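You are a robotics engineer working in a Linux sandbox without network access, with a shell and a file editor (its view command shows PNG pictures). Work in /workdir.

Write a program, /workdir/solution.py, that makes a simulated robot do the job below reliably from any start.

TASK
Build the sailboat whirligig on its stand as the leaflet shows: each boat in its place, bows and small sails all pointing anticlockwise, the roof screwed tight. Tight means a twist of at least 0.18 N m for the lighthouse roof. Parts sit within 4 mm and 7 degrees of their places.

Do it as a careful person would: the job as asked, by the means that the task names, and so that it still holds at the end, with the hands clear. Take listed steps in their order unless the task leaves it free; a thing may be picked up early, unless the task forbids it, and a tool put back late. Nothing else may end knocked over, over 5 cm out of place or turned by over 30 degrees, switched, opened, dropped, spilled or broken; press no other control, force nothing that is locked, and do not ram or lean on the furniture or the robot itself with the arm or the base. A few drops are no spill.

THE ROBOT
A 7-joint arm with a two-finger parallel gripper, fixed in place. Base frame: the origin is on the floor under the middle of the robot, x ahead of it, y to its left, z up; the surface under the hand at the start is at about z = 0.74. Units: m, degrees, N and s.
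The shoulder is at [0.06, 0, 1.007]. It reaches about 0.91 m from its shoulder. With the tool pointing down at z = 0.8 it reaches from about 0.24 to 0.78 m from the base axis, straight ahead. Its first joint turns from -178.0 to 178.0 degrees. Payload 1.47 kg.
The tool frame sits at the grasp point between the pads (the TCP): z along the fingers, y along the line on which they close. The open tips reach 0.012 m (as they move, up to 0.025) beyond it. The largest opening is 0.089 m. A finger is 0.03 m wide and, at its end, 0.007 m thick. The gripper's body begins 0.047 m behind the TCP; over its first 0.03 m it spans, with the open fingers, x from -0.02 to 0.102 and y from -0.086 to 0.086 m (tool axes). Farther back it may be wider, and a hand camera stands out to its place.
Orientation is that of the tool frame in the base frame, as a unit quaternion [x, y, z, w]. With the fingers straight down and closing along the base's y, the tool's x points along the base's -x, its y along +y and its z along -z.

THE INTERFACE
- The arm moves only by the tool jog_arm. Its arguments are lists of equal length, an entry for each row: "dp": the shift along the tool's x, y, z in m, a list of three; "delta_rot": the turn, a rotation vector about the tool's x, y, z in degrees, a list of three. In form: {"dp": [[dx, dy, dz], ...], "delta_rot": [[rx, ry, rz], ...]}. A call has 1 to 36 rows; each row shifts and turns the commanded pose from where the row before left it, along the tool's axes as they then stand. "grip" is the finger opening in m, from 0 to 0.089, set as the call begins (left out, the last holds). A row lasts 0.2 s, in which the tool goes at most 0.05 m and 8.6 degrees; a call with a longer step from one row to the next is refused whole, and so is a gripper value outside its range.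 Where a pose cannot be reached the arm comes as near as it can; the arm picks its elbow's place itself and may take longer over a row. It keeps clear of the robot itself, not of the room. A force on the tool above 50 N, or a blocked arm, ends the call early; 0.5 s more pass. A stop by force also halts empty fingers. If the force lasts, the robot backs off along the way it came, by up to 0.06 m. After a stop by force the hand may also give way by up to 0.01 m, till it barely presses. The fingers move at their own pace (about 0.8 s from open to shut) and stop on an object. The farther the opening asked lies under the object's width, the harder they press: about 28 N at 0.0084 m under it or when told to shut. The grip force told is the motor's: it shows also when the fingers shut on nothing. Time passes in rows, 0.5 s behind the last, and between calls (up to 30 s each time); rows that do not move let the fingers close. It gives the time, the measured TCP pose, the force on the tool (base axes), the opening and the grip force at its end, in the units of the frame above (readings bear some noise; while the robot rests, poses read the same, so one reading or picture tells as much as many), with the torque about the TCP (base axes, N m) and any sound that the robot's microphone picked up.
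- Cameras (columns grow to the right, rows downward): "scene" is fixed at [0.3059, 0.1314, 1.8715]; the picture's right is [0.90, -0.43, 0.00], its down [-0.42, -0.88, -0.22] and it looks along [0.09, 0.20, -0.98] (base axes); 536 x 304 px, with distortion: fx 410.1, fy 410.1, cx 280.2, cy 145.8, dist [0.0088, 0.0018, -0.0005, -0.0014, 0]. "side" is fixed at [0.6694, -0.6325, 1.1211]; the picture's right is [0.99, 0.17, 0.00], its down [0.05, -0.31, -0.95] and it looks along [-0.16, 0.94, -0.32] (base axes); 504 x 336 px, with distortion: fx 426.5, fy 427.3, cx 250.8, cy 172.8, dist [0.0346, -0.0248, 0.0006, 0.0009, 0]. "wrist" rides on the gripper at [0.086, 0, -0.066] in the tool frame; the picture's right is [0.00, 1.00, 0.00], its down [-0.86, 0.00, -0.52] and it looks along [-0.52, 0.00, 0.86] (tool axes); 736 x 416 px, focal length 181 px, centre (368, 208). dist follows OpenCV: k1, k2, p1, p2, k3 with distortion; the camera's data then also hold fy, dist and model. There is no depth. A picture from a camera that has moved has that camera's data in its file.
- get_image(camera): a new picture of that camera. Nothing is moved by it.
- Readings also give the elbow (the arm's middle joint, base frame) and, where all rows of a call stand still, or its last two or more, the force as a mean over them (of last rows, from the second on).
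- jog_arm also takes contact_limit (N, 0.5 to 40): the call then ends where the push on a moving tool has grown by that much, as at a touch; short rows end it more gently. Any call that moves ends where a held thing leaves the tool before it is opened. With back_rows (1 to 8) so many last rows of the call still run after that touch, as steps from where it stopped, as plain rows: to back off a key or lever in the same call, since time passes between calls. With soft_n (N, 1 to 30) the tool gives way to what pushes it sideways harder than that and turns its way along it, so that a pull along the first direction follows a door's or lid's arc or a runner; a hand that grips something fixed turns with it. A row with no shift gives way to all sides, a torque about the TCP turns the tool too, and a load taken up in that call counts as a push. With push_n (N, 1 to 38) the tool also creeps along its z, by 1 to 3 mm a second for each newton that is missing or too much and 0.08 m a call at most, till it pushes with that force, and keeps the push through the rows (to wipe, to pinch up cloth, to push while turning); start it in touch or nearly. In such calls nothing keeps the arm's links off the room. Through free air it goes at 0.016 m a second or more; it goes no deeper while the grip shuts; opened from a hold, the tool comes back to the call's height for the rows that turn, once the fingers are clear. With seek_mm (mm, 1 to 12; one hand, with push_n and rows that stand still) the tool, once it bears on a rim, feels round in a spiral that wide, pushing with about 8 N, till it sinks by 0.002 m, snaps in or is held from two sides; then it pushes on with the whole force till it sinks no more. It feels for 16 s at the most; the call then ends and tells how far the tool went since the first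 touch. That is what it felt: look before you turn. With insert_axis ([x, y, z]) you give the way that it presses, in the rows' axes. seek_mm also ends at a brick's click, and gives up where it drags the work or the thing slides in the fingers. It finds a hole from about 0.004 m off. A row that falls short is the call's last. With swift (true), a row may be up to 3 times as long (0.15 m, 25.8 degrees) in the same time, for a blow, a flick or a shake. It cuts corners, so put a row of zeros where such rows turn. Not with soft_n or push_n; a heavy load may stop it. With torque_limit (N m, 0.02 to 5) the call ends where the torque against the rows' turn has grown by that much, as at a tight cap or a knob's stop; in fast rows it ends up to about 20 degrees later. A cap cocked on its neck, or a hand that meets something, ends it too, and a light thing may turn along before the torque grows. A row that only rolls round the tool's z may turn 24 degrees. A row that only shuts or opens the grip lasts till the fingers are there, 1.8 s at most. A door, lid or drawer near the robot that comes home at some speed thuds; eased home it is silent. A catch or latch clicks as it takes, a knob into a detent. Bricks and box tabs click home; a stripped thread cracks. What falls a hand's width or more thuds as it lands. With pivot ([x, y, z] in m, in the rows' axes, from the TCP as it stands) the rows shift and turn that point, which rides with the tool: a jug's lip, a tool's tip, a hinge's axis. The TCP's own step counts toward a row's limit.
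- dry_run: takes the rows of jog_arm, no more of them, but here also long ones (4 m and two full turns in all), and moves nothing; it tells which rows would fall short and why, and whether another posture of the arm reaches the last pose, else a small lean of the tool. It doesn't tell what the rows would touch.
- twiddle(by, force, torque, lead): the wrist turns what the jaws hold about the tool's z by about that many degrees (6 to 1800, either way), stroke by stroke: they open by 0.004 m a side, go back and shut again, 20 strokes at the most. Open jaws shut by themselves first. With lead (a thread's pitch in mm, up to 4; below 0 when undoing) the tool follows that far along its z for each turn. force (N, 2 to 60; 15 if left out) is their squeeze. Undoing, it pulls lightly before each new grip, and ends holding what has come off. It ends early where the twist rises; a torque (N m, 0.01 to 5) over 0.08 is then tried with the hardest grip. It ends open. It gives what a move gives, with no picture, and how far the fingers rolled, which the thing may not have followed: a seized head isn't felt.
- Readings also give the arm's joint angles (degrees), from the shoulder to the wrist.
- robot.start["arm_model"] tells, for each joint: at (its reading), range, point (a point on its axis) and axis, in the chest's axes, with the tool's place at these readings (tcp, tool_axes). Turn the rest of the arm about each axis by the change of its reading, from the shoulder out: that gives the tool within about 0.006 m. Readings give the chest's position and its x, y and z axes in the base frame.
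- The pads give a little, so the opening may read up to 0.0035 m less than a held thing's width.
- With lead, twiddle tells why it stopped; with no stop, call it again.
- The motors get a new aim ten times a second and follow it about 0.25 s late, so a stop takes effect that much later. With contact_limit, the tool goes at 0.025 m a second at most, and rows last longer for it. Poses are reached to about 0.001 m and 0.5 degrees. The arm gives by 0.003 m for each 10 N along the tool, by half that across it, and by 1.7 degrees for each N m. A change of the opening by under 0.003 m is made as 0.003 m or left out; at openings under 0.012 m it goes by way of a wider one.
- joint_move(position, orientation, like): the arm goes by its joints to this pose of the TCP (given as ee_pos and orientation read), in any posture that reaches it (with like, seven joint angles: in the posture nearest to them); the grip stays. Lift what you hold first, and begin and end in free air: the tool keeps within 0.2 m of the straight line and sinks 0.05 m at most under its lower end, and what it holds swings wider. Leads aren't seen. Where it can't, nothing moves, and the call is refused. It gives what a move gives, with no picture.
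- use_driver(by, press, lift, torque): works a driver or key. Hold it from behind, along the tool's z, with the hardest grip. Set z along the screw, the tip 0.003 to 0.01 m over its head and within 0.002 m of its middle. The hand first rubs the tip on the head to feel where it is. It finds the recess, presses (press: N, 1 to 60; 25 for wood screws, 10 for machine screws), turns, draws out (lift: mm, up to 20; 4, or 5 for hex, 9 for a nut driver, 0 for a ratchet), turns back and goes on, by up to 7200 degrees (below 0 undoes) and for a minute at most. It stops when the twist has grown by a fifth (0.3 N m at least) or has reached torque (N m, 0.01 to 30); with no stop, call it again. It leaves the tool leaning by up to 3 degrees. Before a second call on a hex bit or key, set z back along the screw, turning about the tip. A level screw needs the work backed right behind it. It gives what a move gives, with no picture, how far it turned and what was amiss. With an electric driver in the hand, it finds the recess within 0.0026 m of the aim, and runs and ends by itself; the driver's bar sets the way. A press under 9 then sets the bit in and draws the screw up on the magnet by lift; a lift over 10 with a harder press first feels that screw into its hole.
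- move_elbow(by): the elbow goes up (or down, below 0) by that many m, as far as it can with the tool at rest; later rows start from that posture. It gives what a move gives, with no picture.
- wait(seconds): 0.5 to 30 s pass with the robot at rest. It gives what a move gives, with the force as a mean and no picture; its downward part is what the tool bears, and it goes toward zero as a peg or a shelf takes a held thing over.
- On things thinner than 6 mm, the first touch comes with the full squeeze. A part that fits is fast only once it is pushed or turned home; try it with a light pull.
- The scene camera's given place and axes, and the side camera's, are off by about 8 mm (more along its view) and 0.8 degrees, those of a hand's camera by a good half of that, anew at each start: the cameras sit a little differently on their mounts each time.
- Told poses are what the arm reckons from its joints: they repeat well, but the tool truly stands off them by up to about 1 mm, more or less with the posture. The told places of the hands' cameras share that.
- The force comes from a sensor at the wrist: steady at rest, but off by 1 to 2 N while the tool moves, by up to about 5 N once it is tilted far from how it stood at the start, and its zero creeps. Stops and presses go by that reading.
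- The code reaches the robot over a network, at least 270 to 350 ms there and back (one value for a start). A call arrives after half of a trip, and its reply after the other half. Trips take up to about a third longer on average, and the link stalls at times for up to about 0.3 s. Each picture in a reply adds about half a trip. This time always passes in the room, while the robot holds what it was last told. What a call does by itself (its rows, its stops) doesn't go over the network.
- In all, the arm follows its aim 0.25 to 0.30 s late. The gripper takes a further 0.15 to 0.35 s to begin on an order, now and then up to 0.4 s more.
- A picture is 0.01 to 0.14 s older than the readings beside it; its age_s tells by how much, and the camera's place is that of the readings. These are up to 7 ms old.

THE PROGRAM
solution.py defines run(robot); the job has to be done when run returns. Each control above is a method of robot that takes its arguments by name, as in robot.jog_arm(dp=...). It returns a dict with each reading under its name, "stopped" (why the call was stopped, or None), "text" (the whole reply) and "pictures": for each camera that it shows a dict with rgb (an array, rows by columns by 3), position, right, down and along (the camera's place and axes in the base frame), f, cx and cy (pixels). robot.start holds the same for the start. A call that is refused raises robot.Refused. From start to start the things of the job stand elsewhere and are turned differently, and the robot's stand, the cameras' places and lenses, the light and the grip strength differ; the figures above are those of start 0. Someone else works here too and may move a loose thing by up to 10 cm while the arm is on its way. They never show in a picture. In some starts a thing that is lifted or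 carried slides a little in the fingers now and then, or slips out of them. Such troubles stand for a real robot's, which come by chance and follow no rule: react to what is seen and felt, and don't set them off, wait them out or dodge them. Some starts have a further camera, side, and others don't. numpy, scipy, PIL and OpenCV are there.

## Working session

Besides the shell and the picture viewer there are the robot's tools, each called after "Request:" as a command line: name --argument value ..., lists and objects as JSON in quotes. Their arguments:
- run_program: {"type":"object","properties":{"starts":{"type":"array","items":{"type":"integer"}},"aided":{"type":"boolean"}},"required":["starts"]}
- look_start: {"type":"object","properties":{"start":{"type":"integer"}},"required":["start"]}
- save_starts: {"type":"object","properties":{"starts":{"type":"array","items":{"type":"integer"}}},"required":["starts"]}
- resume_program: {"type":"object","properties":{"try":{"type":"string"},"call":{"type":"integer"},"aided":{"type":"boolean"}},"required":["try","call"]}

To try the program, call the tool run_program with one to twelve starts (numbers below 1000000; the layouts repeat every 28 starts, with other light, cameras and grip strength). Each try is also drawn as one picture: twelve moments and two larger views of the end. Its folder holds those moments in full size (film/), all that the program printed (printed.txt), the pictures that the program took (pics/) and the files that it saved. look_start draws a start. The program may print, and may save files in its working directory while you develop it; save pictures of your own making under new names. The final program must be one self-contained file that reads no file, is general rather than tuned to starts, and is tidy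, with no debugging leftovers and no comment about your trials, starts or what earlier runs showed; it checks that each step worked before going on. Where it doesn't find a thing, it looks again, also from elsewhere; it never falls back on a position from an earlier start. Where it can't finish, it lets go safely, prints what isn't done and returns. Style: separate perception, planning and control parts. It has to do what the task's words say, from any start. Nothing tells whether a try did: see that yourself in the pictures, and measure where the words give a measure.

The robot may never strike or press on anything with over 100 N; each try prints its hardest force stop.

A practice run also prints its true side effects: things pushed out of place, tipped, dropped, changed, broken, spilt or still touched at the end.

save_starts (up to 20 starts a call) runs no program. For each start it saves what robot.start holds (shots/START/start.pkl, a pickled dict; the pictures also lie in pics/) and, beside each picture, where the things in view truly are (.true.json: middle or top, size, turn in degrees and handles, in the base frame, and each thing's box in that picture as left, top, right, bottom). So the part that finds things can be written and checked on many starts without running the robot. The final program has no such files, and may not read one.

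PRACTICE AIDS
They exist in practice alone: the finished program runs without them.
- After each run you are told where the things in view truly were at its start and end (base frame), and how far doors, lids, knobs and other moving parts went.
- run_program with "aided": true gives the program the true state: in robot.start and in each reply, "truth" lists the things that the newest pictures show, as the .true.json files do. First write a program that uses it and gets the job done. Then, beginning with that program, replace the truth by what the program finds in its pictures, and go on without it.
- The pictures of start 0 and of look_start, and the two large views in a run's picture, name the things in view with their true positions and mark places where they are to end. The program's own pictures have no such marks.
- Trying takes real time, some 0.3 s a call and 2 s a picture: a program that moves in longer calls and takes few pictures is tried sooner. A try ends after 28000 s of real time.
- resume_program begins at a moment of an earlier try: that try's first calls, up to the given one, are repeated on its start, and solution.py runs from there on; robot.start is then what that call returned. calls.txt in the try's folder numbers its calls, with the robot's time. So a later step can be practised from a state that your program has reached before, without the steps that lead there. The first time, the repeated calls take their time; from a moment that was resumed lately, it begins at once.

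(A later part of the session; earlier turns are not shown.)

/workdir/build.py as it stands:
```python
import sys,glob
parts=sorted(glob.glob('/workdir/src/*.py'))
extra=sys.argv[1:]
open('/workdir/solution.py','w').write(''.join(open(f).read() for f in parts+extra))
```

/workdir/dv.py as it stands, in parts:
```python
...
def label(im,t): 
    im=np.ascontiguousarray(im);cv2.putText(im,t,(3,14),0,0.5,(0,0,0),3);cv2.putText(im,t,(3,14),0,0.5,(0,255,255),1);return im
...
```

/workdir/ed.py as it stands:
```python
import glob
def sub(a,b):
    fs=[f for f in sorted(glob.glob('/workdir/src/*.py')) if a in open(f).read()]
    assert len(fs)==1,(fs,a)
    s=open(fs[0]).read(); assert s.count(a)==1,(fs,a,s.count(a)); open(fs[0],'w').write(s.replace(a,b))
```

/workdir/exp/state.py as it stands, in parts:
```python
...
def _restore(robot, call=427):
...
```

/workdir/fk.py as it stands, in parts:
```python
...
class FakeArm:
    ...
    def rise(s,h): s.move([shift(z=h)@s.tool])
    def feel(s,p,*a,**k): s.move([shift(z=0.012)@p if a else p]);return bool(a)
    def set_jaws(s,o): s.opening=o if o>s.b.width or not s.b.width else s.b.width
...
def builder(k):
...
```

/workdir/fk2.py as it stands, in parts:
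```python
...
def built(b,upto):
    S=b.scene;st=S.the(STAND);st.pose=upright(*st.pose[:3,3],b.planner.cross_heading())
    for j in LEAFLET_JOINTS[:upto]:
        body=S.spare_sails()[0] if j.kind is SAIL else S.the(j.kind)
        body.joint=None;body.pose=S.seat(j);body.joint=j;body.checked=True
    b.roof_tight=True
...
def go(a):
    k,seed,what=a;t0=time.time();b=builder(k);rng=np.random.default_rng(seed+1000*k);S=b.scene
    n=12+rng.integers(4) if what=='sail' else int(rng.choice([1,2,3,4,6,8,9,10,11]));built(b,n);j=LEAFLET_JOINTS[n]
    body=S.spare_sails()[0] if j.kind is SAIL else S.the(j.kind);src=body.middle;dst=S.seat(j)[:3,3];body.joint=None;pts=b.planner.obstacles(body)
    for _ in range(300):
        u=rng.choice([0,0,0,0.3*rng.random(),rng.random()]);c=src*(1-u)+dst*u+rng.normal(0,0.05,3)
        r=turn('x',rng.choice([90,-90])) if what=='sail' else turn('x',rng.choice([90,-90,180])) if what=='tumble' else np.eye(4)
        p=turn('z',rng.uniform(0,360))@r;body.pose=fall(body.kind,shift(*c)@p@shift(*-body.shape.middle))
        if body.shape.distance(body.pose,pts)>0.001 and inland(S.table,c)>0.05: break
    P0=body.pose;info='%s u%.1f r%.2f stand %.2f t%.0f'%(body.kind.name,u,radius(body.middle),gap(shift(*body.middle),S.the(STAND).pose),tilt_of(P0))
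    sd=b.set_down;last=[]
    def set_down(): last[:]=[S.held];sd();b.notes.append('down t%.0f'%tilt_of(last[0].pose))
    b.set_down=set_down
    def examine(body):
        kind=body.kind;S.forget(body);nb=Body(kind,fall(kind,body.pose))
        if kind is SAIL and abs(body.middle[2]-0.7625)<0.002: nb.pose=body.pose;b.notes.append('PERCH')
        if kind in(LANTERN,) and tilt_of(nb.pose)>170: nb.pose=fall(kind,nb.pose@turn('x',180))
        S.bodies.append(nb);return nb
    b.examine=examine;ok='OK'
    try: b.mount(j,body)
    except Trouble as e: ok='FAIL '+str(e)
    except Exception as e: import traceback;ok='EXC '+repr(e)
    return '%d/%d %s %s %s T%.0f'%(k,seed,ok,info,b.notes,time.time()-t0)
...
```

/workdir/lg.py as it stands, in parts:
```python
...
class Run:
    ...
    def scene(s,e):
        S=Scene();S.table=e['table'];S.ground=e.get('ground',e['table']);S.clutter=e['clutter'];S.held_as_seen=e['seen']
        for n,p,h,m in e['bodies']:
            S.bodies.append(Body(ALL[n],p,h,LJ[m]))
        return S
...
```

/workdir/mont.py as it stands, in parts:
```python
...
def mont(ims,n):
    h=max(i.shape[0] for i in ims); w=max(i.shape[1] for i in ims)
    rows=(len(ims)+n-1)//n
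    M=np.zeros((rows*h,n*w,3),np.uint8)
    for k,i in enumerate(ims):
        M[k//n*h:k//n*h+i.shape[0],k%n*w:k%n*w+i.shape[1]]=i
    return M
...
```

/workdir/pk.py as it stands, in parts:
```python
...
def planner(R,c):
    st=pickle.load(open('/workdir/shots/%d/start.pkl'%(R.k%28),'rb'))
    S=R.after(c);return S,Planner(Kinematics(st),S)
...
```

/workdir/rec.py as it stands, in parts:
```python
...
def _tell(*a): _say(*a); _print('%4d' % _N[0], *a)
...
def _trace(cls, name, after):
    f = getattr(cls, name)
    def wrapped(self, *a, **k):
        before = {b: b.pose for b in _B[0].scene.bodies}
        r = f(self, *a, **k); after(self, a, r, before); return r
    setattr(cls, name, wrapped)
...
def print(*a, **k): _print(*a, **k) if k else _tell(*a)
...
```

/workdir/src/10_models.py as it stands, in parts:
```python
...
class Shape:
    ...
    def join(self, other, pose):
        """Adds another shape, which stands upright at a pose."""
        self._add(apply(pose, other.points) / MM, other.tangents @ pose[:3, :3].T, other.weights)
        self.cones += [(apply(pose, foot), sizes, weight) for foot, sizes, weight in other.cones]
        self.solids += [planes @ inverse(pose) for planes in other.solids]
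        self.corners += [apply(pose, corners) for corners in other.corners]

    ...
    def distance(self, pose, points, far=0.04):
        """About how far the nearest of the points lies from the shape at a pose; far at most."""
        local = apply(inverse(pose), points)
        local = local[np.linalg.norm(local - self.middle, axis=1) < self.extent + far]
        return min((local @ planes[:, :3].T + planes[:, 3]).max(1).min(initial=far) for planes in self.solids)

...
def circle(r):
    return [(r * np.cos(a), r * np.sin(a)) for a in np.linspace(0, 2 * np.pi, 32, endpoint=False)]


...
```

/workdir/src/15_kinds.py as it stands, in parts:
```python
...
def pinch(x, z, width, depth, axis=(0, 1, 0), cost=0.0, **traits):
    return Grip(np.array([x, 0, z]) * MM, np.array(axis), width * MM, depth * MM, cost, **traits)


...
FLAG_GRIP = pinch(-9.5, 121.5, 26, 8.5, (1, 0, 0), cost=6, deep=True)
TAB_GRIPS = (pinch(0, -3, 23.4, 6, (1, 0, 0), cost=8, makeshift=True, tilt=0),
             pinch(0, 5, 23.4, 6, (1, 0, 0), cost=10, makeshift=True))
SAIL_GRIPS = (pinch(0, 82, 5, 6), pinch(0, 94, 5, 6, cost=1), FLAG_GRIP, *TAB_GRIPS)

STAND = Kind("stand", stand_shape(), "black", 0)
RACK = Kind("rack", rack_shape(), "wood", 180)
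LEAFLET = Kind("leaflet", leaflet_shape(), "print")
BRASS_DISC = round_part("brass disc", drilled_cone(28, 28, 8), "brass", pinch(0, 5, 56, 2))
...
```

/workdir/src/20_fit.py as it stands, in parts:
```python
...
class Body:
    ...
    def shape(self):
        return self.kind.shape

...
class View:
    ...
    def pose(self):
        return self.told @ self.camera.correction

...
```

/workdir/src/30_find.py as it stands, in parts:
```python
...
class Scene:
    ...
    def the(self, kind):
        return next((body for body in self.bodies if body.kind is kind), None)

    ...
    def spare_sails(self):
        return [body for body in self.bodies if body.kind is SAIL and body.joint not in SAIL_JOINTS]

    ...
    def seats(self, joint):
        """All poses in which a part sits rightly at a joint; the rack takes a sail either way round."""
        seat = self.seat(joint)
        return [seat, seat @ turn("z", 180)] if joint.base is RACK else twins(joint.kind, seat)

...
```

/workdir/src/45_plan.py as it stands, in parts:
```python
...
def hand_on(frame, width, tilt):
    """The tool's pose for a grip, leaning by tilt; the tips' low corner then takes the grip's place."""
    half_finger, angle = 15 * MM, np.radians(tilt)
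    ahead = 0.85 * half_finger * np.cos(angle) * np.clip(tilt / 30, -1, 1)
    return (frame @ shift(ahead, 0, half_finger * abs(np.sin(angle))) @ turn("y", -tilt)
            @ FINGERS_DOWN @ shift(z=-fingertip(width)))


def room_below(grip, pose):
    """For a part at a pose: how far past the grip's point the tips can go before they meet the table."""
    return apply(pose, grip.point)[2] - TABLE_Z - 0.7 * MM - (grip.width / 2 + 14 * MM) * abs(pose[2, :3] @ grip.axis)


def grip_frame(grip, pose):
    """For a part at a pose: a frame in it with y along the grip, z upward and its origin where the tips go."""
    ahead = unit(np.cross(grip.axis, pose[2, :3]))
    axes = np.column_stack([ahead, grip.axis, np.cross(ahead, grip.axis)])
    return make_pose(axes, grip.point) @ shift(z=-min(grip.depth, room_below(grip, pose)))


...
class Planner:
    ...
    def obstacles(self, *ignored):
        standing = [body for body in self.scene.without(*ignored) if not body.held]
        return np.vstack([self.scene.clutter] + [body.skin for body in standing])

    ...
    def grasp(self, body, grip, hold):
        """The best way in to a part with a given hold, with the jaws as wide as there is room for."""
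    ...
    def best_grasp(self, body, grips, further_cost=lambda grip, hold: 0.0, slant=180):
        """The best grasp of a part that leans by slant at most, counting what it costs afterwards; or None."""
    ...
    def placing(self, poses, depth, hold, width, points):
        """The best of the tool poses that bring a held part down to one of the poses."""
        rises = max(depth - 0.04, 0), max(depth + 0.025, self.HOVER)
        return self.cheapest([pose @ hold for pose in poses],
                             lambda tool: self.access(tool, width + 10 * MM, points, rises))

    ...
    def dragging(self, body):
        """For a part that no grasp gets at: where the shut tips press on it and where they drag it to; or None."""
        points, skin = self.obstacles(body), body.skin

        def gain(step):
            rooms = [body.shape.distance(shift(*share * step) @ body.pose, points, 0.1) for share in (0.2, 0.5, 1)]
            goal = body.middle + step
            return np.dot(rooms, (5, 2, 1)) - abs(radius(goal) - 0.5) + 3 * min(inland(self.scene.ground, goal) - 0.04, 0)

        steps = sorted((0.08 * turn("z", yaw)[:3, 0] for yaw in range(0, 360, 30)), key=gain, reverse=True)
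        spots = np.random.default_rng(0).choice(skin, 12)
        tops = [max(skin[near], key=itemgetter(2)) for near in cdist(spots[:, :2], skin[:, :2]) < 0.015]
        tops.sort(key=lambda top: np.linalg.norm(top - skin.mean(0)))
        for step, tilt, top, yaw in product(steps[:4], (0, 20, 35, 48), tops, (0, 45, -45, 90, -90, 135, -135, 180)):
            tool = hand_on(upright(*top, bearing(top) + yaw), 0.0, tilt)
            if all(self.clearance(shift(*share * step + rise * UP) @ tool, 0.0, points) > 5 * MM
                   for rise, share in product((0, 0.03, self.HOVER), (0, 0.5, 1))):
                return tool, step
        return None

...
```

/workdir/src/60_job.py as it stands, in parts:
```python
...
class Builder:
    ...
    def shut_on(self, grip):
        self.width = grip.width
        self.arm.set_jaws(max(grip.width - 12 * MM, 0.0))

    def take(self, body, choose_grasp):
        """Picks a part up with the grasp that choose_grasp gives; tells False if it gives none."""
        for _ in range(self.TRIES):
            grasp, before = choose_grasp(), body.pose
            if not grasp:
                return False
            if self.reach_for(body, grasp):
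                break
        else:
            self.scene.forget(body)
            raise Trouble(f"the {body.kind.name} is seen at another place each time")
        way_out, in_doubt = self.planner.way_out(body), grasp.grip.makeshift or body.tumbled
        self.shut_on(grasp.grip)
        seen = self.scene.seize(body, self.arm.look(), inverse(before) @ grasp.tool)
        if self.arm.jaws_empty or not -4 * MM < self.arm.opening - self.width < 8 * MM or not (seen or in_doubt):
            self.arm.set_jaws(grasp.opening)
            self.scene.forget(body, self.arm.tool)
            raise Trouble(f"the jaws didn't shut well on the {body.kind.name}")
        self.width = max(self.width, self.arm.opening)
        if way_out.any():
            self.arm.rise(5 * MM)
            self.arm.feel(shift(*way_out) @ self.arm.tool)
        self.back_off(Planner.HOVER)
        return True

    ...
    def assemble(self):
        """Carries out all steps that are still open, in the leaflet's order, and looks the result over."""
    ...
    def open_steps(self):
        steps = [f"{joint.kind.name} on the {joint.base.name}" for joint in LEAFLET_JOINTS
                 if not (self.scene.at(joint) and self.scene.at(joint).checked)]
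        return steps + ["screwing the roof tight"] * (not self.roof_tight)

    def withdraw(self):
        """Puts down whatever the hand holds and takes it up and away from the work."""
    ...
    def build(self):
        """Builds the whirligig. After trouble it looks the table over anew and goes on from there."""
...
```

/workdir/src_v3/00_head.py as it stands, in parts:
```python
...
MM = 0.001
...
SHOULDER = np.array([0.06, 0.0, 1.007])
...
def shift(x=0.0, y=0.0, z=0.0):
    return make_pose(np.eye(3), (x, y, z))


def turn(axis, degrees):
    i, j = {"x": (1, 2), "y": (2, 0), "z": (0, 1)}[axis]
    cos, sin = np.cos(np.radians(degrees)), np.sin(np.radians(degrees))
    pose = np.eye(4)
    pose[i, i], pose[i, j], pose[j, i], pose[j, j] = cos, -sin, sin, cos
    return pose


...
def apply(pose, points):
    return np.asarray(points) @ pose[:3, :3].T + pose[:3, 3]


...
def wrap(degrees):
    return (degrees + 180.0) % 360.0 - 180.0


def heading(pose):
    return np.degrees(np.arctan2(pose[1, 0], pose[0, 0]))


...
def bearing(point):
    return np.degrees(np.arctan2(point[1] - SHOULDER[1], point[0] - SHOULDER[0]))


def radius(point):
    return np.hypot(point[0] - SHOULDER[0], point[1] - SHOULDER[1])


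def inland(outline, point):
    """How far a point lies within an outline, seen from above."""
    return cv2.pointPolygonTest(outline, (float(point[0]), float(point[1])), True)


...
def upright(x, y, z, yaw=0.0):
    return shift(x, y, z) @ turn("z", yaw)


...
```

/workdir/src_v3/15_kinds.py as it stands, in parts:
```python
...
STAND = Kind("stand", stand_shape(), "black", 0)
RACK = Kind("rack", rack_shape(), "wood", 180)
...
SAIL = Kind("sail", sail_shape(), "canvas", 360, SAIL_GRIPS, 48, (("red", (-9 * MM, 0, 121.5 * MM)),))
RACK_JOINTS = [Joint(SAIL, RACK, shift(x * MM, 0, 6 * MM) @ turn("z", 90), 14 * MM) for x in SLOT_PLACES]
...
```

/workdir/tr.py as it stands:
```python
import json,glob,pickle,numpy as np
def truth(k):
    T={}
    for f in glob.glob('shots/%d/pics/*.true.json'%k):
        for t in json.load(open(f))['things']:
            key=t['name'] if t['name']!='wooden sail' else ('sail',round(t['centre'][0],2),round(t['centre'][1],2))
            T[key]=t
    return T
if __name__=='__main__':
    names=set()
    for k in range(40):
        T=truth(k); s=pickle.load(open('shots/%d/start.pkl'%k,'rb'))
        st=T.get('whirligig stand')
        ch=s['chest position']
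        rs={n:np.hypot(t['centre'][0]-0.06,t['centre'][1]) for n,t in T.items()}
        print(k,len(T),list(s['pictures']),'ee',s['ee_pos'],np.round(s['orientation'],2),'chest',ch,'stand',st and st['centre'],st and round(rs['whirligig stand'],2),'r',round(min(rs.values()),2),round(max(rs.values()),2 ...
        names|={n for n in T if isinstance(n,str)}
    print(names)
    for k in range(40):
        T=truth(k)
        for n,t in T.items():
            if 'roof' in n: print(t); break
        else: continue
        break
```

```bash
cd /workdir && export OMP_NUM_THREADS=1 OPENBLAS_NUM_THREADS=1 && cat > t1.py <<'E'
from fk2 import *
def one(k):
    b=builder(k);built(b,15);S=b.scene;P=b.planner;s=S.spare_sails()[0];S.bodies.remove(s);pts=P.obstacles()
    flat=upright(0.5,0,1.0)@turn('x',90);out=[]
    for t in (55,42,28,0,-20,-28,-35,-42):
        best=np.inf
        for yaw in (0,180):
            hold=hand_on(grip_frame(FLAG_GRIP,flat)@turn('z',yaw),0.026,t)
            if hold[2,2]>0.01 or (t==0 and hold[2,0]<0): continue
            c=[P.placing(S.seats(j),j.depth,hold,0.026,pts)[0] for j in RACK_JOINTS];best=min(best,*c)
        out.append('%5.1f'%best)
    r=S.the(RACK).pose
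    return '%2d r%.2f ang %3.0f '%(k,radius(r[:3,3]),abs(wrap(2*(heading(r)-bearing(r[:3,3])))/2))+' '.join(out)
if __name__=='__main__':
    print('pick tilt          55    42    28     0   -20   -28   -35   -42')
    with Pool(2) as p:
        for o in p.imap(one,range(28)): print(o)
E
python3 t1.py 2>&1 | tail -30
```

```text
pick tilt          55    42    28     0   -20   -28   -35   -42
 0 r0.62 ang  21   0.2   2.6   inf   inf   inf   inf   inf   1.6
 1 r0.56 ang  28   0.2   0.2   inf   inf   inf   inf   1.0   1.0
 2 r0.55 ang  19   0.1   0.2   inf   inf   inf   inf   inf   3.4
 3 r0.47 ang  45   0.3   0.3   0.3   0.8   0.8   0.8   0.8   0.4
 4 r0.60 ang  64   0.4   0.5   0.5   1.3   0.5   0.5   0.4   0.4
 5 r0.57 ang  28   0.2   0.2   inf   inf   inf   inf   1.0   1.0
 6 r0.63 ang   8   1.4   2.6   inf   7.6   4.7   3.7   2.7   1.5
 7 r0.64 ang  19   1.1   2.1   inf   inf   inf   inf   inf   1.1
 8 r0.60 ang  69   0.5   0.5   0.5   0.7   0.5   0.5   0.4   0.4
 9 r0.69 ang  23   1.0   1.1   inf   inf   inf   inf   1.9   0.1
10 r0.55 ang  51   0.4   0.4   0.4   1.8   0.8   0.8   0.6   0.4
11 r0.57 ang  40   0.3   0.3   2.8   inf   2.6   2.2   0.9   0.9
12 r0.67 ang  37   0.9   1.0   3.2   inf   3.1   2.6   1.6   0.2
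13 r0.64 ang  19   1.0   2.2   inf   inf   inf   inf   inf   1.2
14 r0.61 ang  39   0.3   1.7   3.0   inf   2.8   2.4   1.9   1.0
15 r0.57 ang  60   0.4   0.4   0.5   0.7   0.7   0.5   0.4   0.4
16 r0.48 ang  34   0.2   0.2   0.2   0.9   0.9   0.9   0.9   0.9
17 r0.67 ang  35   0.9   1.1   3.5   inf   3.4   2.8   1.8   0.3
18 r0.57 ang  65   0.4   0.4   0.4   0.7   0.5   0.5   0.5   0.4
19 r0.65 ang  49   0.8   0.8   1.8   2.6   1.8   1.4   0.9   0.3
20 r0.61 ang  21   0.2   2.7   inf   inf   inf   inf   inf   1.8
21 r0.54 ang  52   0.3   0.4   0.4   1.7   0.8   0.8   0.5   0.4
22 r0.66 ang  56   0.8   0.8   1.1   2.1   1.2   0.7   0.4   0.3
23 r0.67 ang  43   0.9   0.9   2.5   3.2   2.5   2.0   1.3   0.3
24 r0.47 ang  35   0.2   0.2   0.2   0.9   0.9   0.9   0.9   0.9
25 r0.69 ang  68   0.7   0.7   0.7   1.5   0.5   0.4   0.4   0.4
26 r0.65 ang  36   0.9   1.4   3.4   inf   3.2   2.8   2.0   0.6
27 r0.65 ang  30   1.0   1.6   4.3   inf   inf   3.5   2.4   0.7
```

```bash
cd /workdir && export OMP_NUM_THREADS=1 OPENBLAS_NUM_THREADS=1 && sed -i "s/try: b.mount(j,body)/try: b.mount_sails() if what=='sail' else b.mount(j,body)/" fk2.py && time python3 fk2.py sail 3 > /tmp/fk2.txt 2>&1; grep -c OK /tmp/fk2.txt; grep -v "OK" /tmp/fk2.txt | sed "s/the sail can't be//; s/'reloc sail', //g" | cut -c1-180; grep "t0'" /tmp/fk2.txt | cut -c1-220; grep -c DRAG /tmp/fk2.txt
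```

```text
73
10/0 FAIL  brought to its place sail u0.0 r0.52 stand 0.15 t90 ['DRAG', 'DRAG', 'DRAG', 'DRAG', 'DRAG'] T15
20/0 FAIL  got at where it lies sail u0.9 r0.68 stand 0.12 t90 ['reloc sail'] T7
3/1 FAIL  brought to its place sail u1.0 r0.48 stand 0.15 t90 ['DRAG', 'DRAG', 'DRAG', 'DRAG', 'DRAG'] T13
12/1 FAIL there is no clear way for the hand sail u0.7 r0.40 stand 0.11 t90 ['sail t35', 'unreach r0.28 z0.77'] T8
24/1 FAIL  brought to its place sail u0.2 r0.35 stand 0.21 t90 ['DRAG', 'DRAG', 'DRAG', 'DRAG', 'DRAG'] T6
27/1 FAIL  brought to its place sail u0.2 r0.41 stand 0.18 t90 ['DRAG', 'DRAG', 'DRAG', 'DRAG', 'DRAG'] T5
2/2 FAIL  brought to its place sail u0.3 r0.44 stand 0.14 t90 ['DRAG', 'DRAG', 'DRAG', 'DRAG', 'DRAG'] T7
4/2 FAIL  brought to its place sail u0.9 r0.43 stand 0.16 t90 ['DRAG', 'DRAG', 'DRAG', 'sail t35', 'down t90', 'PERCH', 'sail t42'] T15
6/2 FAIL  brought to its place sail u0.2 r0.52 stand 0.19 t90 ['DRAG', 'DRAG', 'DRAG', 'DRAG', 'DRAG'] T6
19/2 FAIL  brought to its place sail u0.4 r0.49 stand 0.18 t90 ['DRAG', 'DRAG', 'DRAG', 'DRAG', 'DRAG'] T4
21/2 FAIL  got at where it lies sail u0.8 r0.75 stand 0.23 t90 ['DRAG', 'DRAG', 'reloc sail'] T18
27
real	8m27.896s
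user	16m19.649s
sys	0m7.142s
```

```bash
cd /workdir && export OMP_NUM_THREADS=1 OPENBLAS_NUM_THREADS=1 && cat > t1.py <<'E'
import fk2,pk,sys
from fk2 import *
def one(a):
    keep=[];bl=fk2.builder
    def builder(k):
        b=bl(k);d=b.planner.dragging;keep.append(b)
        def f(body):
            r=d(body);keep.append((body.pose.copy(),r));return r
        b.planner.dragging=f;return b
    fk2.builder=builder;o=fk2.go(a+('sail',));fk2.builder=bl
    S=keep[0].scene;c=S.the(STAND).middle;h=0.4;px=440
    im=pk.top(S,centre=c,half=h,px=px);f=lambda P:((np.array([c[1]+h,c[0]+h])-P[:,[1,0]])*px/2/h).astype(np.int32)
    cv2.polylines(im,[f(S.ground)],True,(0,255,0));cv2.circle(im,tuple(f(SHOULDER[None])[0].tolist()),8,(255,0,0),-1)
    for i,(p,r) in enumerate(keep[1:]):
        for cn in SAIL.shape.corners: cv2.polylines(im,[cv2.convexHull(f(apply(p,cn)))],True,(0,60*i,255))
    return label(im,o[:12])
if __name__=='__main__':
    with Pool(2) as p: ims=p.map(one,[(10,0),(20,0),(3,1),(24,1),(27,1),(2,2),(6,2),(19,2),(21,2)])
    cv2.imwrite('v/a.png',mont(ims,3))
E
python3 t1.py 2>&1 | tail
```

```text
(no output)
```

View /workdir/v/a.png

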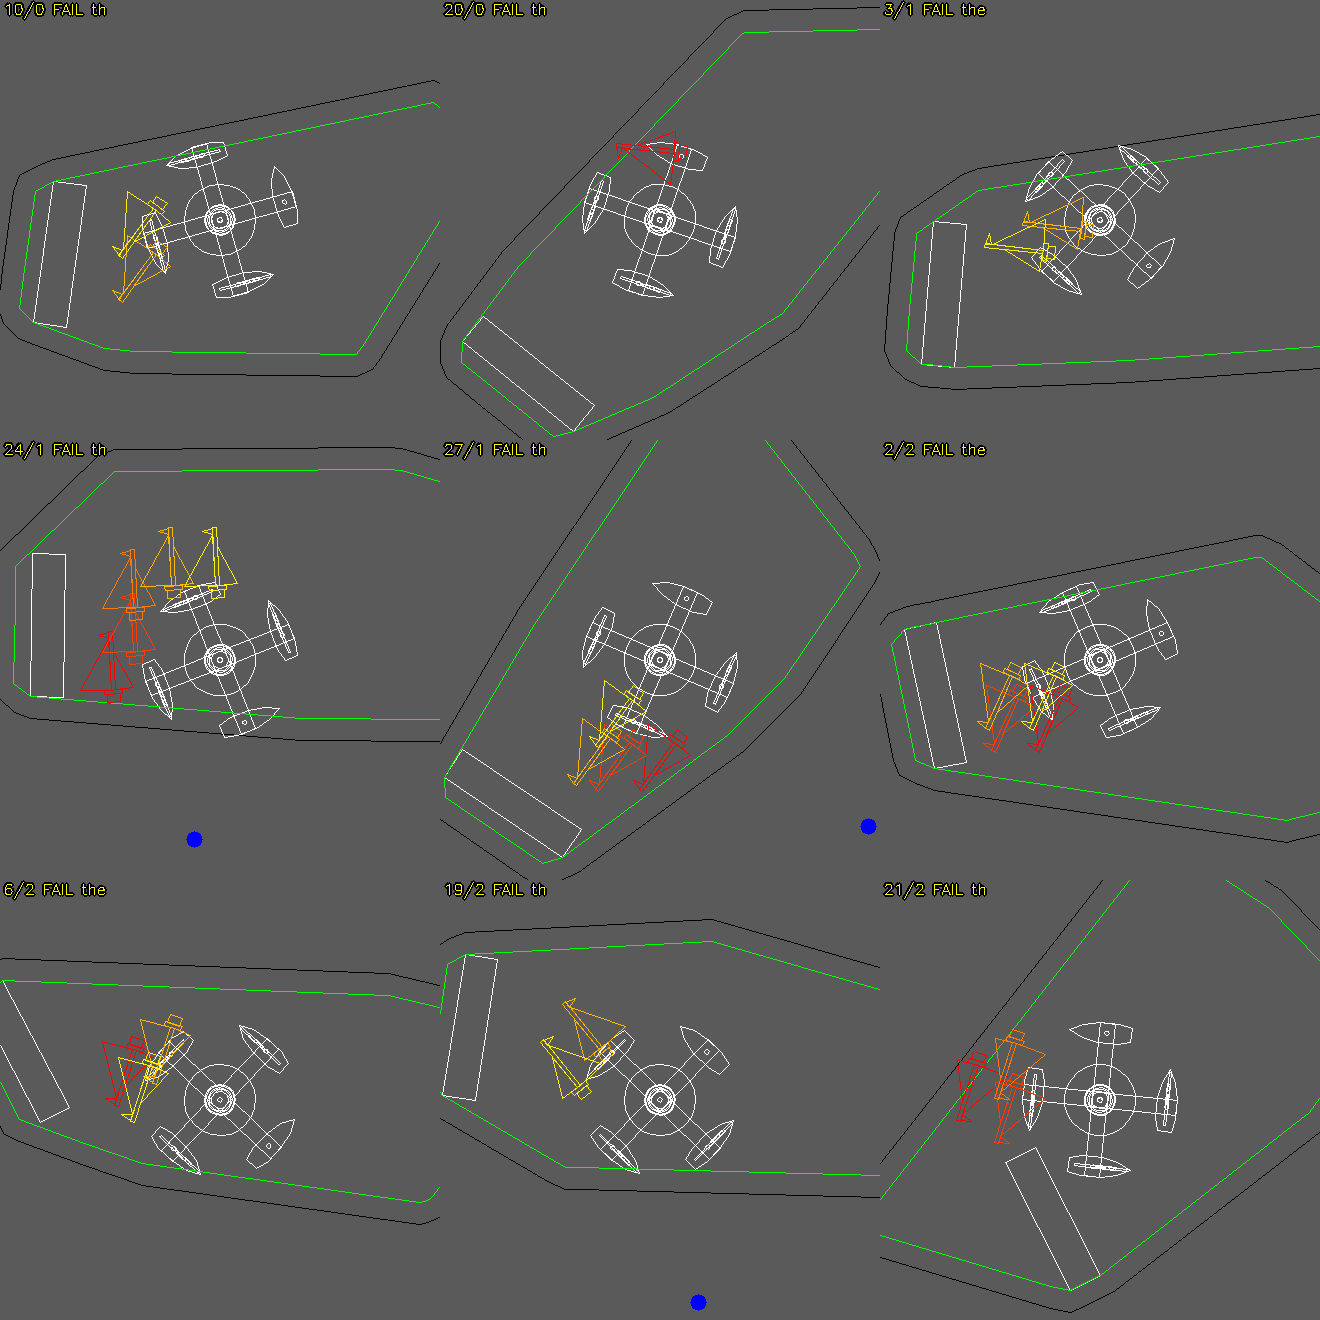

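```bash
cd /workdir && export OMP_NUM_THREADS=1 OPENBLAS_NUM_THREADS=1 && cat > p1.py <<'E'
from ed import sub
sub('''TAB_GRIPS = (pinch(0, -3, 23.4, 6, (1, 0, 0), cost=8, makeshift=True, tilt=0),
             pinch(0, 5, 23.4, 6, (1, 0, 0), cost=10, makeshift=True))
SAIL_GRIPS = (pinch(0, 82, 5, 6), pinch(0, 94, 5, 6, cost=1), FLAG_GRIP, *TAB_GRIPS)
''','''SAIL_GRIPS = (pinch(0, 82, 5, 6), pinch(0, 94, 5, 6, cost=1), FLAG_GRIP,
              pinch(0, -3, 23.4, 6, (1, 0, 0), cost=8, makeshift=True, tilt=0),         # by the tab
              pinch(0, 5, 23.4, 6, (1, 0, 0), cost=10, makeshift=True),
              pinch(-9.5, 121.5, 26, 6, (1, 0, 0), cost=11, makeshift=True, tilt=0))    # by the flag's tip
''')
sub('''        points, skin = self.obstacles(body), body.skin

        def gain(step):
            rooms = [body.shape.distance(shift(*share * step) @ body.pose, points, 0.1) for share in (0.2, 0.5, 1)]
            goal = body.middle + step
            return np.dot(rooms, (5, 2, 1)) - abs(radius(goal) - 0.5) + 3 * min(inland(self.scene.ground, goal) - 0.04, 0)

        steps = sorted((0.08 * turn("z", yaw)[:3, 0] for yaw in range(0, 360, 30)), key=gain, reverse=True)
''','''        points, skin, start = self.obstacles(body), body.skin, body.pose

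        def gain(step):
            rooms = [body.shape.distance(shift(*share * step) @ start, points, 0.1) for share in (0.2, 0.5, 1)]
            body.pose = shift(*step) @ start
            goal, freed = body.middle, min(rooms) > 0 and bool(self.best_grasp(body, body.kind.grips))
            body.pose = start
            offshore = max(0.04 - inland(self.scene.ground, goal), 0)
            return np.dot(rooms, (5, 2, 1)) + 0.3 * freed - abs(radius(goal) - 0.5) - 5 * offshore

        steps = sorted((length * turn("z", yaw)[:3, 0] for length, yaw in product((0.06, 0.11), range(0, 360, 30))),
                       key=gain, reverse=True)
''')
sub('''product(steps[:4], (0, 20, 35, 48), tops,''','''product(steps[:8], (0, 20, 35, 48), tops,''')
sub('''        self.shut_on(grasp.grip)
        seen = ''','''        if body.kind is SAIL and room_below(grasp.grip, before) < 3 * MM:
            self.arm.feel(shift(z=-5 * MM) @ self.arm.tool, 2, MM)      # it lies flat: the tips must reach the table
        self.shut_on(grasp.grip)
        seen = ''')
E
python3 p1.py; sed -i 's/s.move(\[shift(z=0.012)@p if a else p\]);return bool(a)/s.move([s.tool if a==(2,MM) else shift(z=0.012)@p if a else p]);return bool(a)/' fk.py; time python3 fk2.py sail 3 > /tmp/fk2.txt 2>&1; grep -c OK /tmp/fk2.txt; grep -v "OK" /tmp/fk2.txt | sed "s/the sail can't be//; s/'reloc sail', //g" | cut -c1-180; grep "t0'" /tmp/fk2.txt | cut -c1-220; grep -c DRAG /tmp/fk2.txt
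```

```text
82
20/0 FAIL  got at where it lies sail u0.9 r0.68 stand 0.12 t90 ['reloc sail'] T12
12/1 FAIL there is no clear way for the hand sail u0.7 r0.40 stand 0.11 t90 ['sail t35', 'unreach r0.28 z0.77'] T7
11
real	8m8.761s
user	15m50.633s
sys	0m6.108s
```

```bash
cd /workdir && cat > exp/e14.py <<'E'
def _run(robot):
    b = _restore(robot)
    try: b.assemble(); b.withdraw()
    except Trouble as t:
        _tell('Trouble', t); b.withdraw(); b.build()
    _tell('open', b.open_steps())
E
cat >> rec.py <<'E'
_trace(Scene, 'slide_held', lambda s, a, r, B: (_tell if abs(a[0]) > 2 * MM else _say)(' gauge %.1f' % (a[0] / MM)))
E
python3 build.py rec.py exp/state.py exp/e14.py
```

```text
(no output)
```

Request:
resume_program --try "025_start30" --call 427 --aided true

```text
start 30: the program ran to its end; ended at 1566 s after 98 calls; force stops 0; side effects: none; picture: runs/027_start30/film.png
truly, at the start (base frame, m): whirligig stand middle [0.594, -0.017, 0.834], turned 18.0 degrees; brass bearing disc middle [0.514, -0.618, 0.744], turned 89.0 degrees; teal cross arm middle [0.52, 0.098, 0.756], turned 0.0 degrees; white cross arm middle [0.529, 0.151, 0.756], turned 0.0 degrees; red boat hull middle [0.386, -0.256, 0.752], turned 91.0 degrees; wooden sail middle [0.424, 0.272, 0.81], turned -78.0 degrees; blue boat hull middle [0.409, -0.598, 0.752], turned 49.0 degrees; wooden sail middle [0.493, 0.286, 0.81], turned -78.0 degrees; orange boat hull middle [0.449, -0.46, 0.752], turned -158.0 degrees; wooden sail middle [0.561, 0.301, 0.81], turned -78.0 degrees; green boat hull middle [0.592, -0.326, 0.752], turned 122.0 degrees; wooden sail middle [0.629, 0.316, 0.81], turned -78.0 degrees; white tower piece middle [0.609, -0.483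, 0.762], turned -53.0 degrees; black tower piece middle [0.759, -0.304, 0.757], turned 56.0 degrees; gallery disc middle [0.54, -0.165, 0.744], turned -169.0 degrees; lantern bead middle [0.318, -0.359, 0.751], turned 27.0 degrees
truly, at the end (base frame, m): whirligig stand middle [0.594, -0.017, 0.834], turned 18.0 degrees; brass bearing disc middle [0.594, -0.017, 0.784], turned 140.0 degrees; teal cross arm middle [0.594, -0.017, 0.804], turned -42.0 degrees; white cross arm middle [0.594, -0.017, 0.804], turned 48.0 degrees; red boat hull middle [0.692, -0.09, 0.813], turned 48.0 degrees; wooden sail middle [0.494, 0.057, 0.875], turned -133.0 degrees; blue boat hull middle [0.667, 0.081, 0.813], turned 140.0 degrees; wooden sail middle [0.665, 0.082, 0.875], turned 138.0 degrees; orange boat hull middle [0.496, 0.058, 0.813], turned -133.0 degrees; wooden sail middle [0.522, -0.117, 0.875], turned -42.0 degrees; green boat hull middle [0.521, -0.115, 0.813], turned -42.0 degrees; wooden sail middle [0.694, -0.088, 0.875], turned 48.0 degrees; white tower piece middle [0.594, -0.017, 0.828], turned -17.0 degrees; black tower piece middle [0.593, -0.017, 0.868], turned 149.0 degrees; gallery disc middle [0.594, -0.017, 0.89], turned -136.0 degrees; lantern bead middle [0.593, -0.017, 0.906], turned 90.0 degrees
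 525 open []
```

```bash
cd /workdir; grep -v "hardest press\|move_elbow\|sight stand\|wait None\|sight rack" $(ls -d runs/*_start30 | tail -1)/trace.txt | cut -c1-190 | head -70
```

```text
 436 1268.9 made out sail lead [0.37  0.348 0.743] 0.85 ('', array([0.37 , 0.347, 0.742]), 90) true ([0.371, 0.348, 0.742], 90)
 440 1306.2  sight sail True [0.6 0.6 0. ] [-0.   0.   0.1] 0.86 0.88
 443 1311.7  sight sail True [-0.3 -0.4  0. ] [-0.   0.  -0.2] 0.77 0.54
 446 1315.8  seize sail True off [-0.  -0.6 -0.5] [0.1 0.2 0.1] bias [0.6 0.4 0.1] [-0.3 -0.5  0. ] w 0.0228 tilt 28 [ 31  21  12 131 -77  21 110]
 450 1337.8  let go [ 0.5  0.2 -1.3] [ 0.2 -0.2  0.2] F [1.1, -0.6, 1.8]
 452 1341.1 set down
 460 1361.3 made out sail lead [0.425 0.26  0.763] 0.81 ('', array([0.425, 0.26 , 0.763]), 90) true ([0.425, 0.26, 0.762], 90)
 463 1396.0   . joint_move None [ 41   1  24  96 -39 100 113] 0.044 [0.3797, 0.3073, 1.1303]
 465 1399.7  sight sail True [ 0.1 -0.4  0. ] [-0.  -0.   0.1] 0.88 0.78
 468 1405.2  sight sail True [-0.1  0.4  0. ] [-0.  0.  0.] 0.84 0.77
 470 1407.8  seize sail True off [-0.5 -1.6 -0.3] [ 0.3 -0.2 -0. ] bias [-0.1 -2.1  0.5] [ 1.7  0.  -0. ] w 0.026 tilt 42 [ 42  26  20 122 -54  66 148]
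 473 1418.9   . joint_move None [ 24  37   1  42  17 146  23] 0.026 [0.4135, 0.2257, 1.1299]
 475 1422.1    true held wooden sail [ 0.7 -1.3 -0.4] 1
 475 1422.1  closely rack [-0. -0.  0.] [ 0.  0. -0.] 0.94
 477 1430.8  gauge 0.9
 478 1432.3  held True [-0.2 -1.1  0. ] [0. 0. 0.] free [-1.   0.4  0.9] [-0.6 -1.8  0. ] 0.77 [ 27  45   2  60  13 120  19]
 484 1445.0  down taps 3 [14.1 14.1  0.4] F [-0.5, -0.3, 0.5]
 484 1445.0  let go [-0.5 -0.1  0.4] [0.  0.  0.1] F [-0.5, -0.3, 0.5]
 489 1458.1   . joint_move None [ 32  -5   4  95   0  90 -67] 0.0228 [0.4242, 0.2598, 1.1301]
 491 1461.4  closely sail [-0.1  0.5  0. ] [-0.  -0.   0.6] 0.83
 491 1461.4  sight sail True [ 1.3  0.1 -0. ] [-0.  -0.   0.3] 0.80 0.24
 494 1467.1  closely sail [-0.2  0.8  0. ] [-0.  -0.   0.7] 0.81
 494 1467.1  sight sail True [ 0.  -0.3  0. ] [-0.  -0.   0.1] 0.73 0.25
 496 1470.0  seize sail True off [ 0.4 -0.2 -0. ] [0.  0.3 0. ] bias [1.4 0.6 0.4] [-0.3  1.   0. ] w 0.0048 tilt 0 [ 31   6   5 131  -1  43 -66]
 499 1479.1    true held wooden sail [ 2.   0.7 -0.4] 0
 499 1479.1  closely blue hull [-0.1 -0.2  0. ] [-0.   0.  -0.4] 0.91
 501 1493.1  gauge -0.7
 502 1494.6  held True [0.2 0.2 0. ] [0. 0. 0.] free [-0.4 -0.6 -1.1] [ 0.6 -1.1 -0. ] 0.78 [ 21  26 -16  82   7  73  46]
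 508 1507.9  down taps 3 [13.3 12.3  0.3] F [0.3, -1.0, 0.1]
 508 1507.9  let go [-1.1 -0.3  0.3] [-0.3 -0.1 -0. ] F [0.3, -1.0, 0.1]
 512 1514.1  mounted sail -0.3 yaw -42.2
 520 1543.3  mounted red hull -0.7 yaw -42.3
 520 1543.3  mounted blue hull 0.9 yaw -42.3
 520 1543.3  mounted orange hull 0.9 yaw -42.3
 520 1543.3  mounted green hull -0.1 yaw -42.3
 520 1543.3  mounted sail 1.0 yaw -42.3
 520 1543.3  mounted sail 0.6 yaw -42.3
 520 1543.3  mounted sail -0.2 yaw -42.3
 520 1543.3  mounted sail 0.8 yaw -42.3
 525 1565.8   . joint_move None [  9 -10   1 101   0  89   0] 0.0148 [0.4735, 0.0727, 1.1296]
 525 1565.8 open []
 525 1565.8 END cpu 88 real 201
```

```bash
cd /workdir && for k in 39 42; do echo == $k; grep "Trouble\|made out\|MOVED\|STOP\|set down\|drag\|Not done\|END" runs/025_start$k/trace.txt | cut -c1-170 | head -48; done
```

```text
== 39
  43  170.1 STOP jog_arm stopped in row 2: the held thing left the tool; the commanded pose is now the measured one
  45  172.7 Trouble: the jaws didn't shut well on the brass disc.
  83  288.8 made out brass disc lead [0.782 0.26  0.744] 0.91 ('', array([0.781, 0.259, 0.744]), 0) true ([0.781, 0.26, 0.744], 0)
  97  337.2 set down
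 129  406.8 set down
 482 1298.4 Trouble: INJECTED sail at [0.23 0.63 0.94].
 526 1442.0 made out sail lead [0.11  0.685 0.745] 0.89 ('', array([0.102, 0.7  , 0.742]), 90) true ([0.102, 0.701, 0.742], 90)
 552 1529.4 made out sail lead [0.102 0.7   0.742] 0.89 ('', array([0.102, 0.7  , 0.742]), 90) true ([0.102, 0.701, 0.742], 90)
 567 1595.6 set down
 576 1619.3 made out sail lead [0.004 0.638 0.743] 0.88 ('', array([0.004, 0.639, 0.743]), 90) true ([0.003, 0.639, 0.742], 90)
 587 1667.0 Trouble: the jaws didn't shut well on the sail.
 632 1814.4 made out sail lead [0.03  0.645 0.745] 0.87 ('', array([0.014, 0.641, 0.742]), 90) true ([0.013, 0.642, 0.742], 90)
 641 1862.2 made out sail lead [0.014 0.641 0.742] 0.88 ('', array([0.014, 0.641, 0.742]), 90) true ([0.013, 0.642, 0.742], 90)
 652 1915.7 STOP jog_arm stopped in row 4: the held thing left the tool; the commanded pose is now the measured one
 652 1915.7 Trouble: stopped in row 4: the held thing left the tool; the commanded pose is now the measured one.
 698 2064.8 made out sail lead [0.055 0.64  0.745] 0.88 ('', array([0.04 , 0.644, 0.742]), 90) true ([0.039, 0.645, 0.742], 90)
 709 2118.8 made out sail lead [0.04  0.644 0.742] 0.88 ('', array([0.04 , 0.644, 0.742]), 90) true ([0.039, 0.645, 0.742], 90)
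 720 2173.4 STOP jog_arm stopped in row 3: the held thing left the tool; the commanded pose is now the measured one
 720 2173.4 Trouble: stopped in row 3: the held thing left the tool; the commanded pose is now the measured one.
 765 2321.4 made out sail lead [0.065 0.635 0.745] 0.89 ('', array([0.05 , 0.641, 0.742]), 90) true ([0.05, 0.642, 0.742], 90)
 774 2371.5 made out sail lead [0.05  0.641 0.742] 0.88 ('', array([0.05 , 0.641, 0.742]), 90) true ([0.05, 0.642, 0.742], 90)
 786 2424.1 Trouble: the jaws didn't shut well on the sail.
 789 2433.3 STOP jog_arm stopped in row 23: the arm was blocked (arm near the robot's body); the commanded pose is now the measured one
 832 2571.4 made out sail lead [0.065 0.61  0.745] 0.88 ('', array([0.055, 0.622, 0.743]), 90) true ([0.055, 0.622, 0.742], 90)
 841 2624.0 made out sail lead [0.055 0.622 0.743] 0.88 ('', array([0.055, 0.621, 0.743]), 90) true ([0.055, 0.622, 0.742], 90)
 856 2681.6 set down
 865 2705.0 made out sail lead [0.004 0.637 0.743] 0.88 ('', array([0.009, 0.635, 0.742]), 90) true ([0.008, 0.635, 0.742], 90)
 878 2766.6 STOP joint_move the held thing left the tool; the commanded pose is now the measured one
 881 2775.0 Trouble: the sail isn't seen between the fingers.
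 928 2924.0 made out sail lead [-0.11  0.62  0.83] 0.00 None true ([0.168, 0.221, 0.742], 90)
 937 2967.8 made out sail lead [0.22  0.255 0.83 ] 0.00 None true ([0.169, 0.222, 0.742], 90)
 946 3022.2 made out sail lead [-0.07   0.665  0.83 ] 0.00 None true ([0.169, 0.221, 0.742], 90)
 955 3073.5 made out sail lead [-0.03  0.71  0.83] 0.00 None true ([0.391, 0.444, 0.875], 0)
 964 3128.4 made out sail lead [0.025 0.775 0.83 ] 0.00 None true ([0.391, 0.444, 0.875], 0)
1006 3277.2 made out sail lead [0.225 0.26  0.83 ] 0.00 None true ([0.17, 0.222, 0.742], 90)
1017 3332.0 made out sail lead [-0.115  0.605  0.83 ] 0.00 None true ([0.171, 0.222, 0.742], 90)
1026 3381.5 made out sail lead [0.275 0.225 0.83 ] 0.00 None true ([0.171, 0.222, 0.742], 90)
1035 3438.8 made out sail lead [0.185 0.305 0.83 ] 0.00 None true ([0.171, 0.222, 0.742], 90)
1044 3487.8 made out sail lead [-0.08   0.655  0.83 ] 0.00 None true ([0.171, 0.222, 0.742], 90)
1044 3487.8 Trouble: a sail is nowhere to be seen.
1049 3529.1 Not done: sail on the green hull.
1049 3529.1 END cpu 892 real 2294
== 42
  99  265.7 set down
 113  297.6 set down
 323  896.0 Trouble: the red hull isn't where it was.
 388 1068.5 Trouble: the red hull is nowhere to be seen.
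 450 1247.1 Trouble: the red hull is nowhere to be seen.
 512 1429.8 Trouble: the red hull is nowhere to be seen.
 574 1614.8 Trouble: the red hull is nowhere to be seen.
 636 1792.8 Trouble: the red hull is nowhere to be seen.
 641 1825.3 Not done: red hull on the teal arm.
 641 1825.3 Not done: blue hull on the white arm.
 641 1825.3 Not done: orange hull on the teal arm.
 641 1825.3 Not done: green hull on the white arm.
 641 1825.3 Not done: sail on the red hull.
 641 1825.3 Not done: sail on the blue hull.
 641 1825.3 Not done: sail on the orange hull.
 641 1825.3 Not done: sail on the green hull.
 641 1825.3 END cpu 373 real 1138
```

```bash
cd /workdir && wc -l src/*.py && ls runs | tail -20 && cat build.py
```

```text
   124 src/00_head.py
   253 src/10_models.py
   104 src/15_kinds.py
   237 src/20_fit.py
   500 src/30_find.py
    67 src/40_kin.py
   371 src/45_plan.py
   135 src/50_arm.py
   432 src/60_job.py
  2223 total
022_start6
022_start7
023_start12
023_start14
023_start19
023_start2
023_start26
023_start4
024_start13
024_start16
024_start23
024_start25
024_start27
024_start8
025_start30
025_start34
025_start39
025_start42
026_start30
027_start30
import sys,glob
parts=sorted(glob.glob('/workdir/src/*.py'))
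extra=sys.argv[1:]
open('/workdir/solution.py','w').write(''.join(open(f).read() for f in parts+extra))
```

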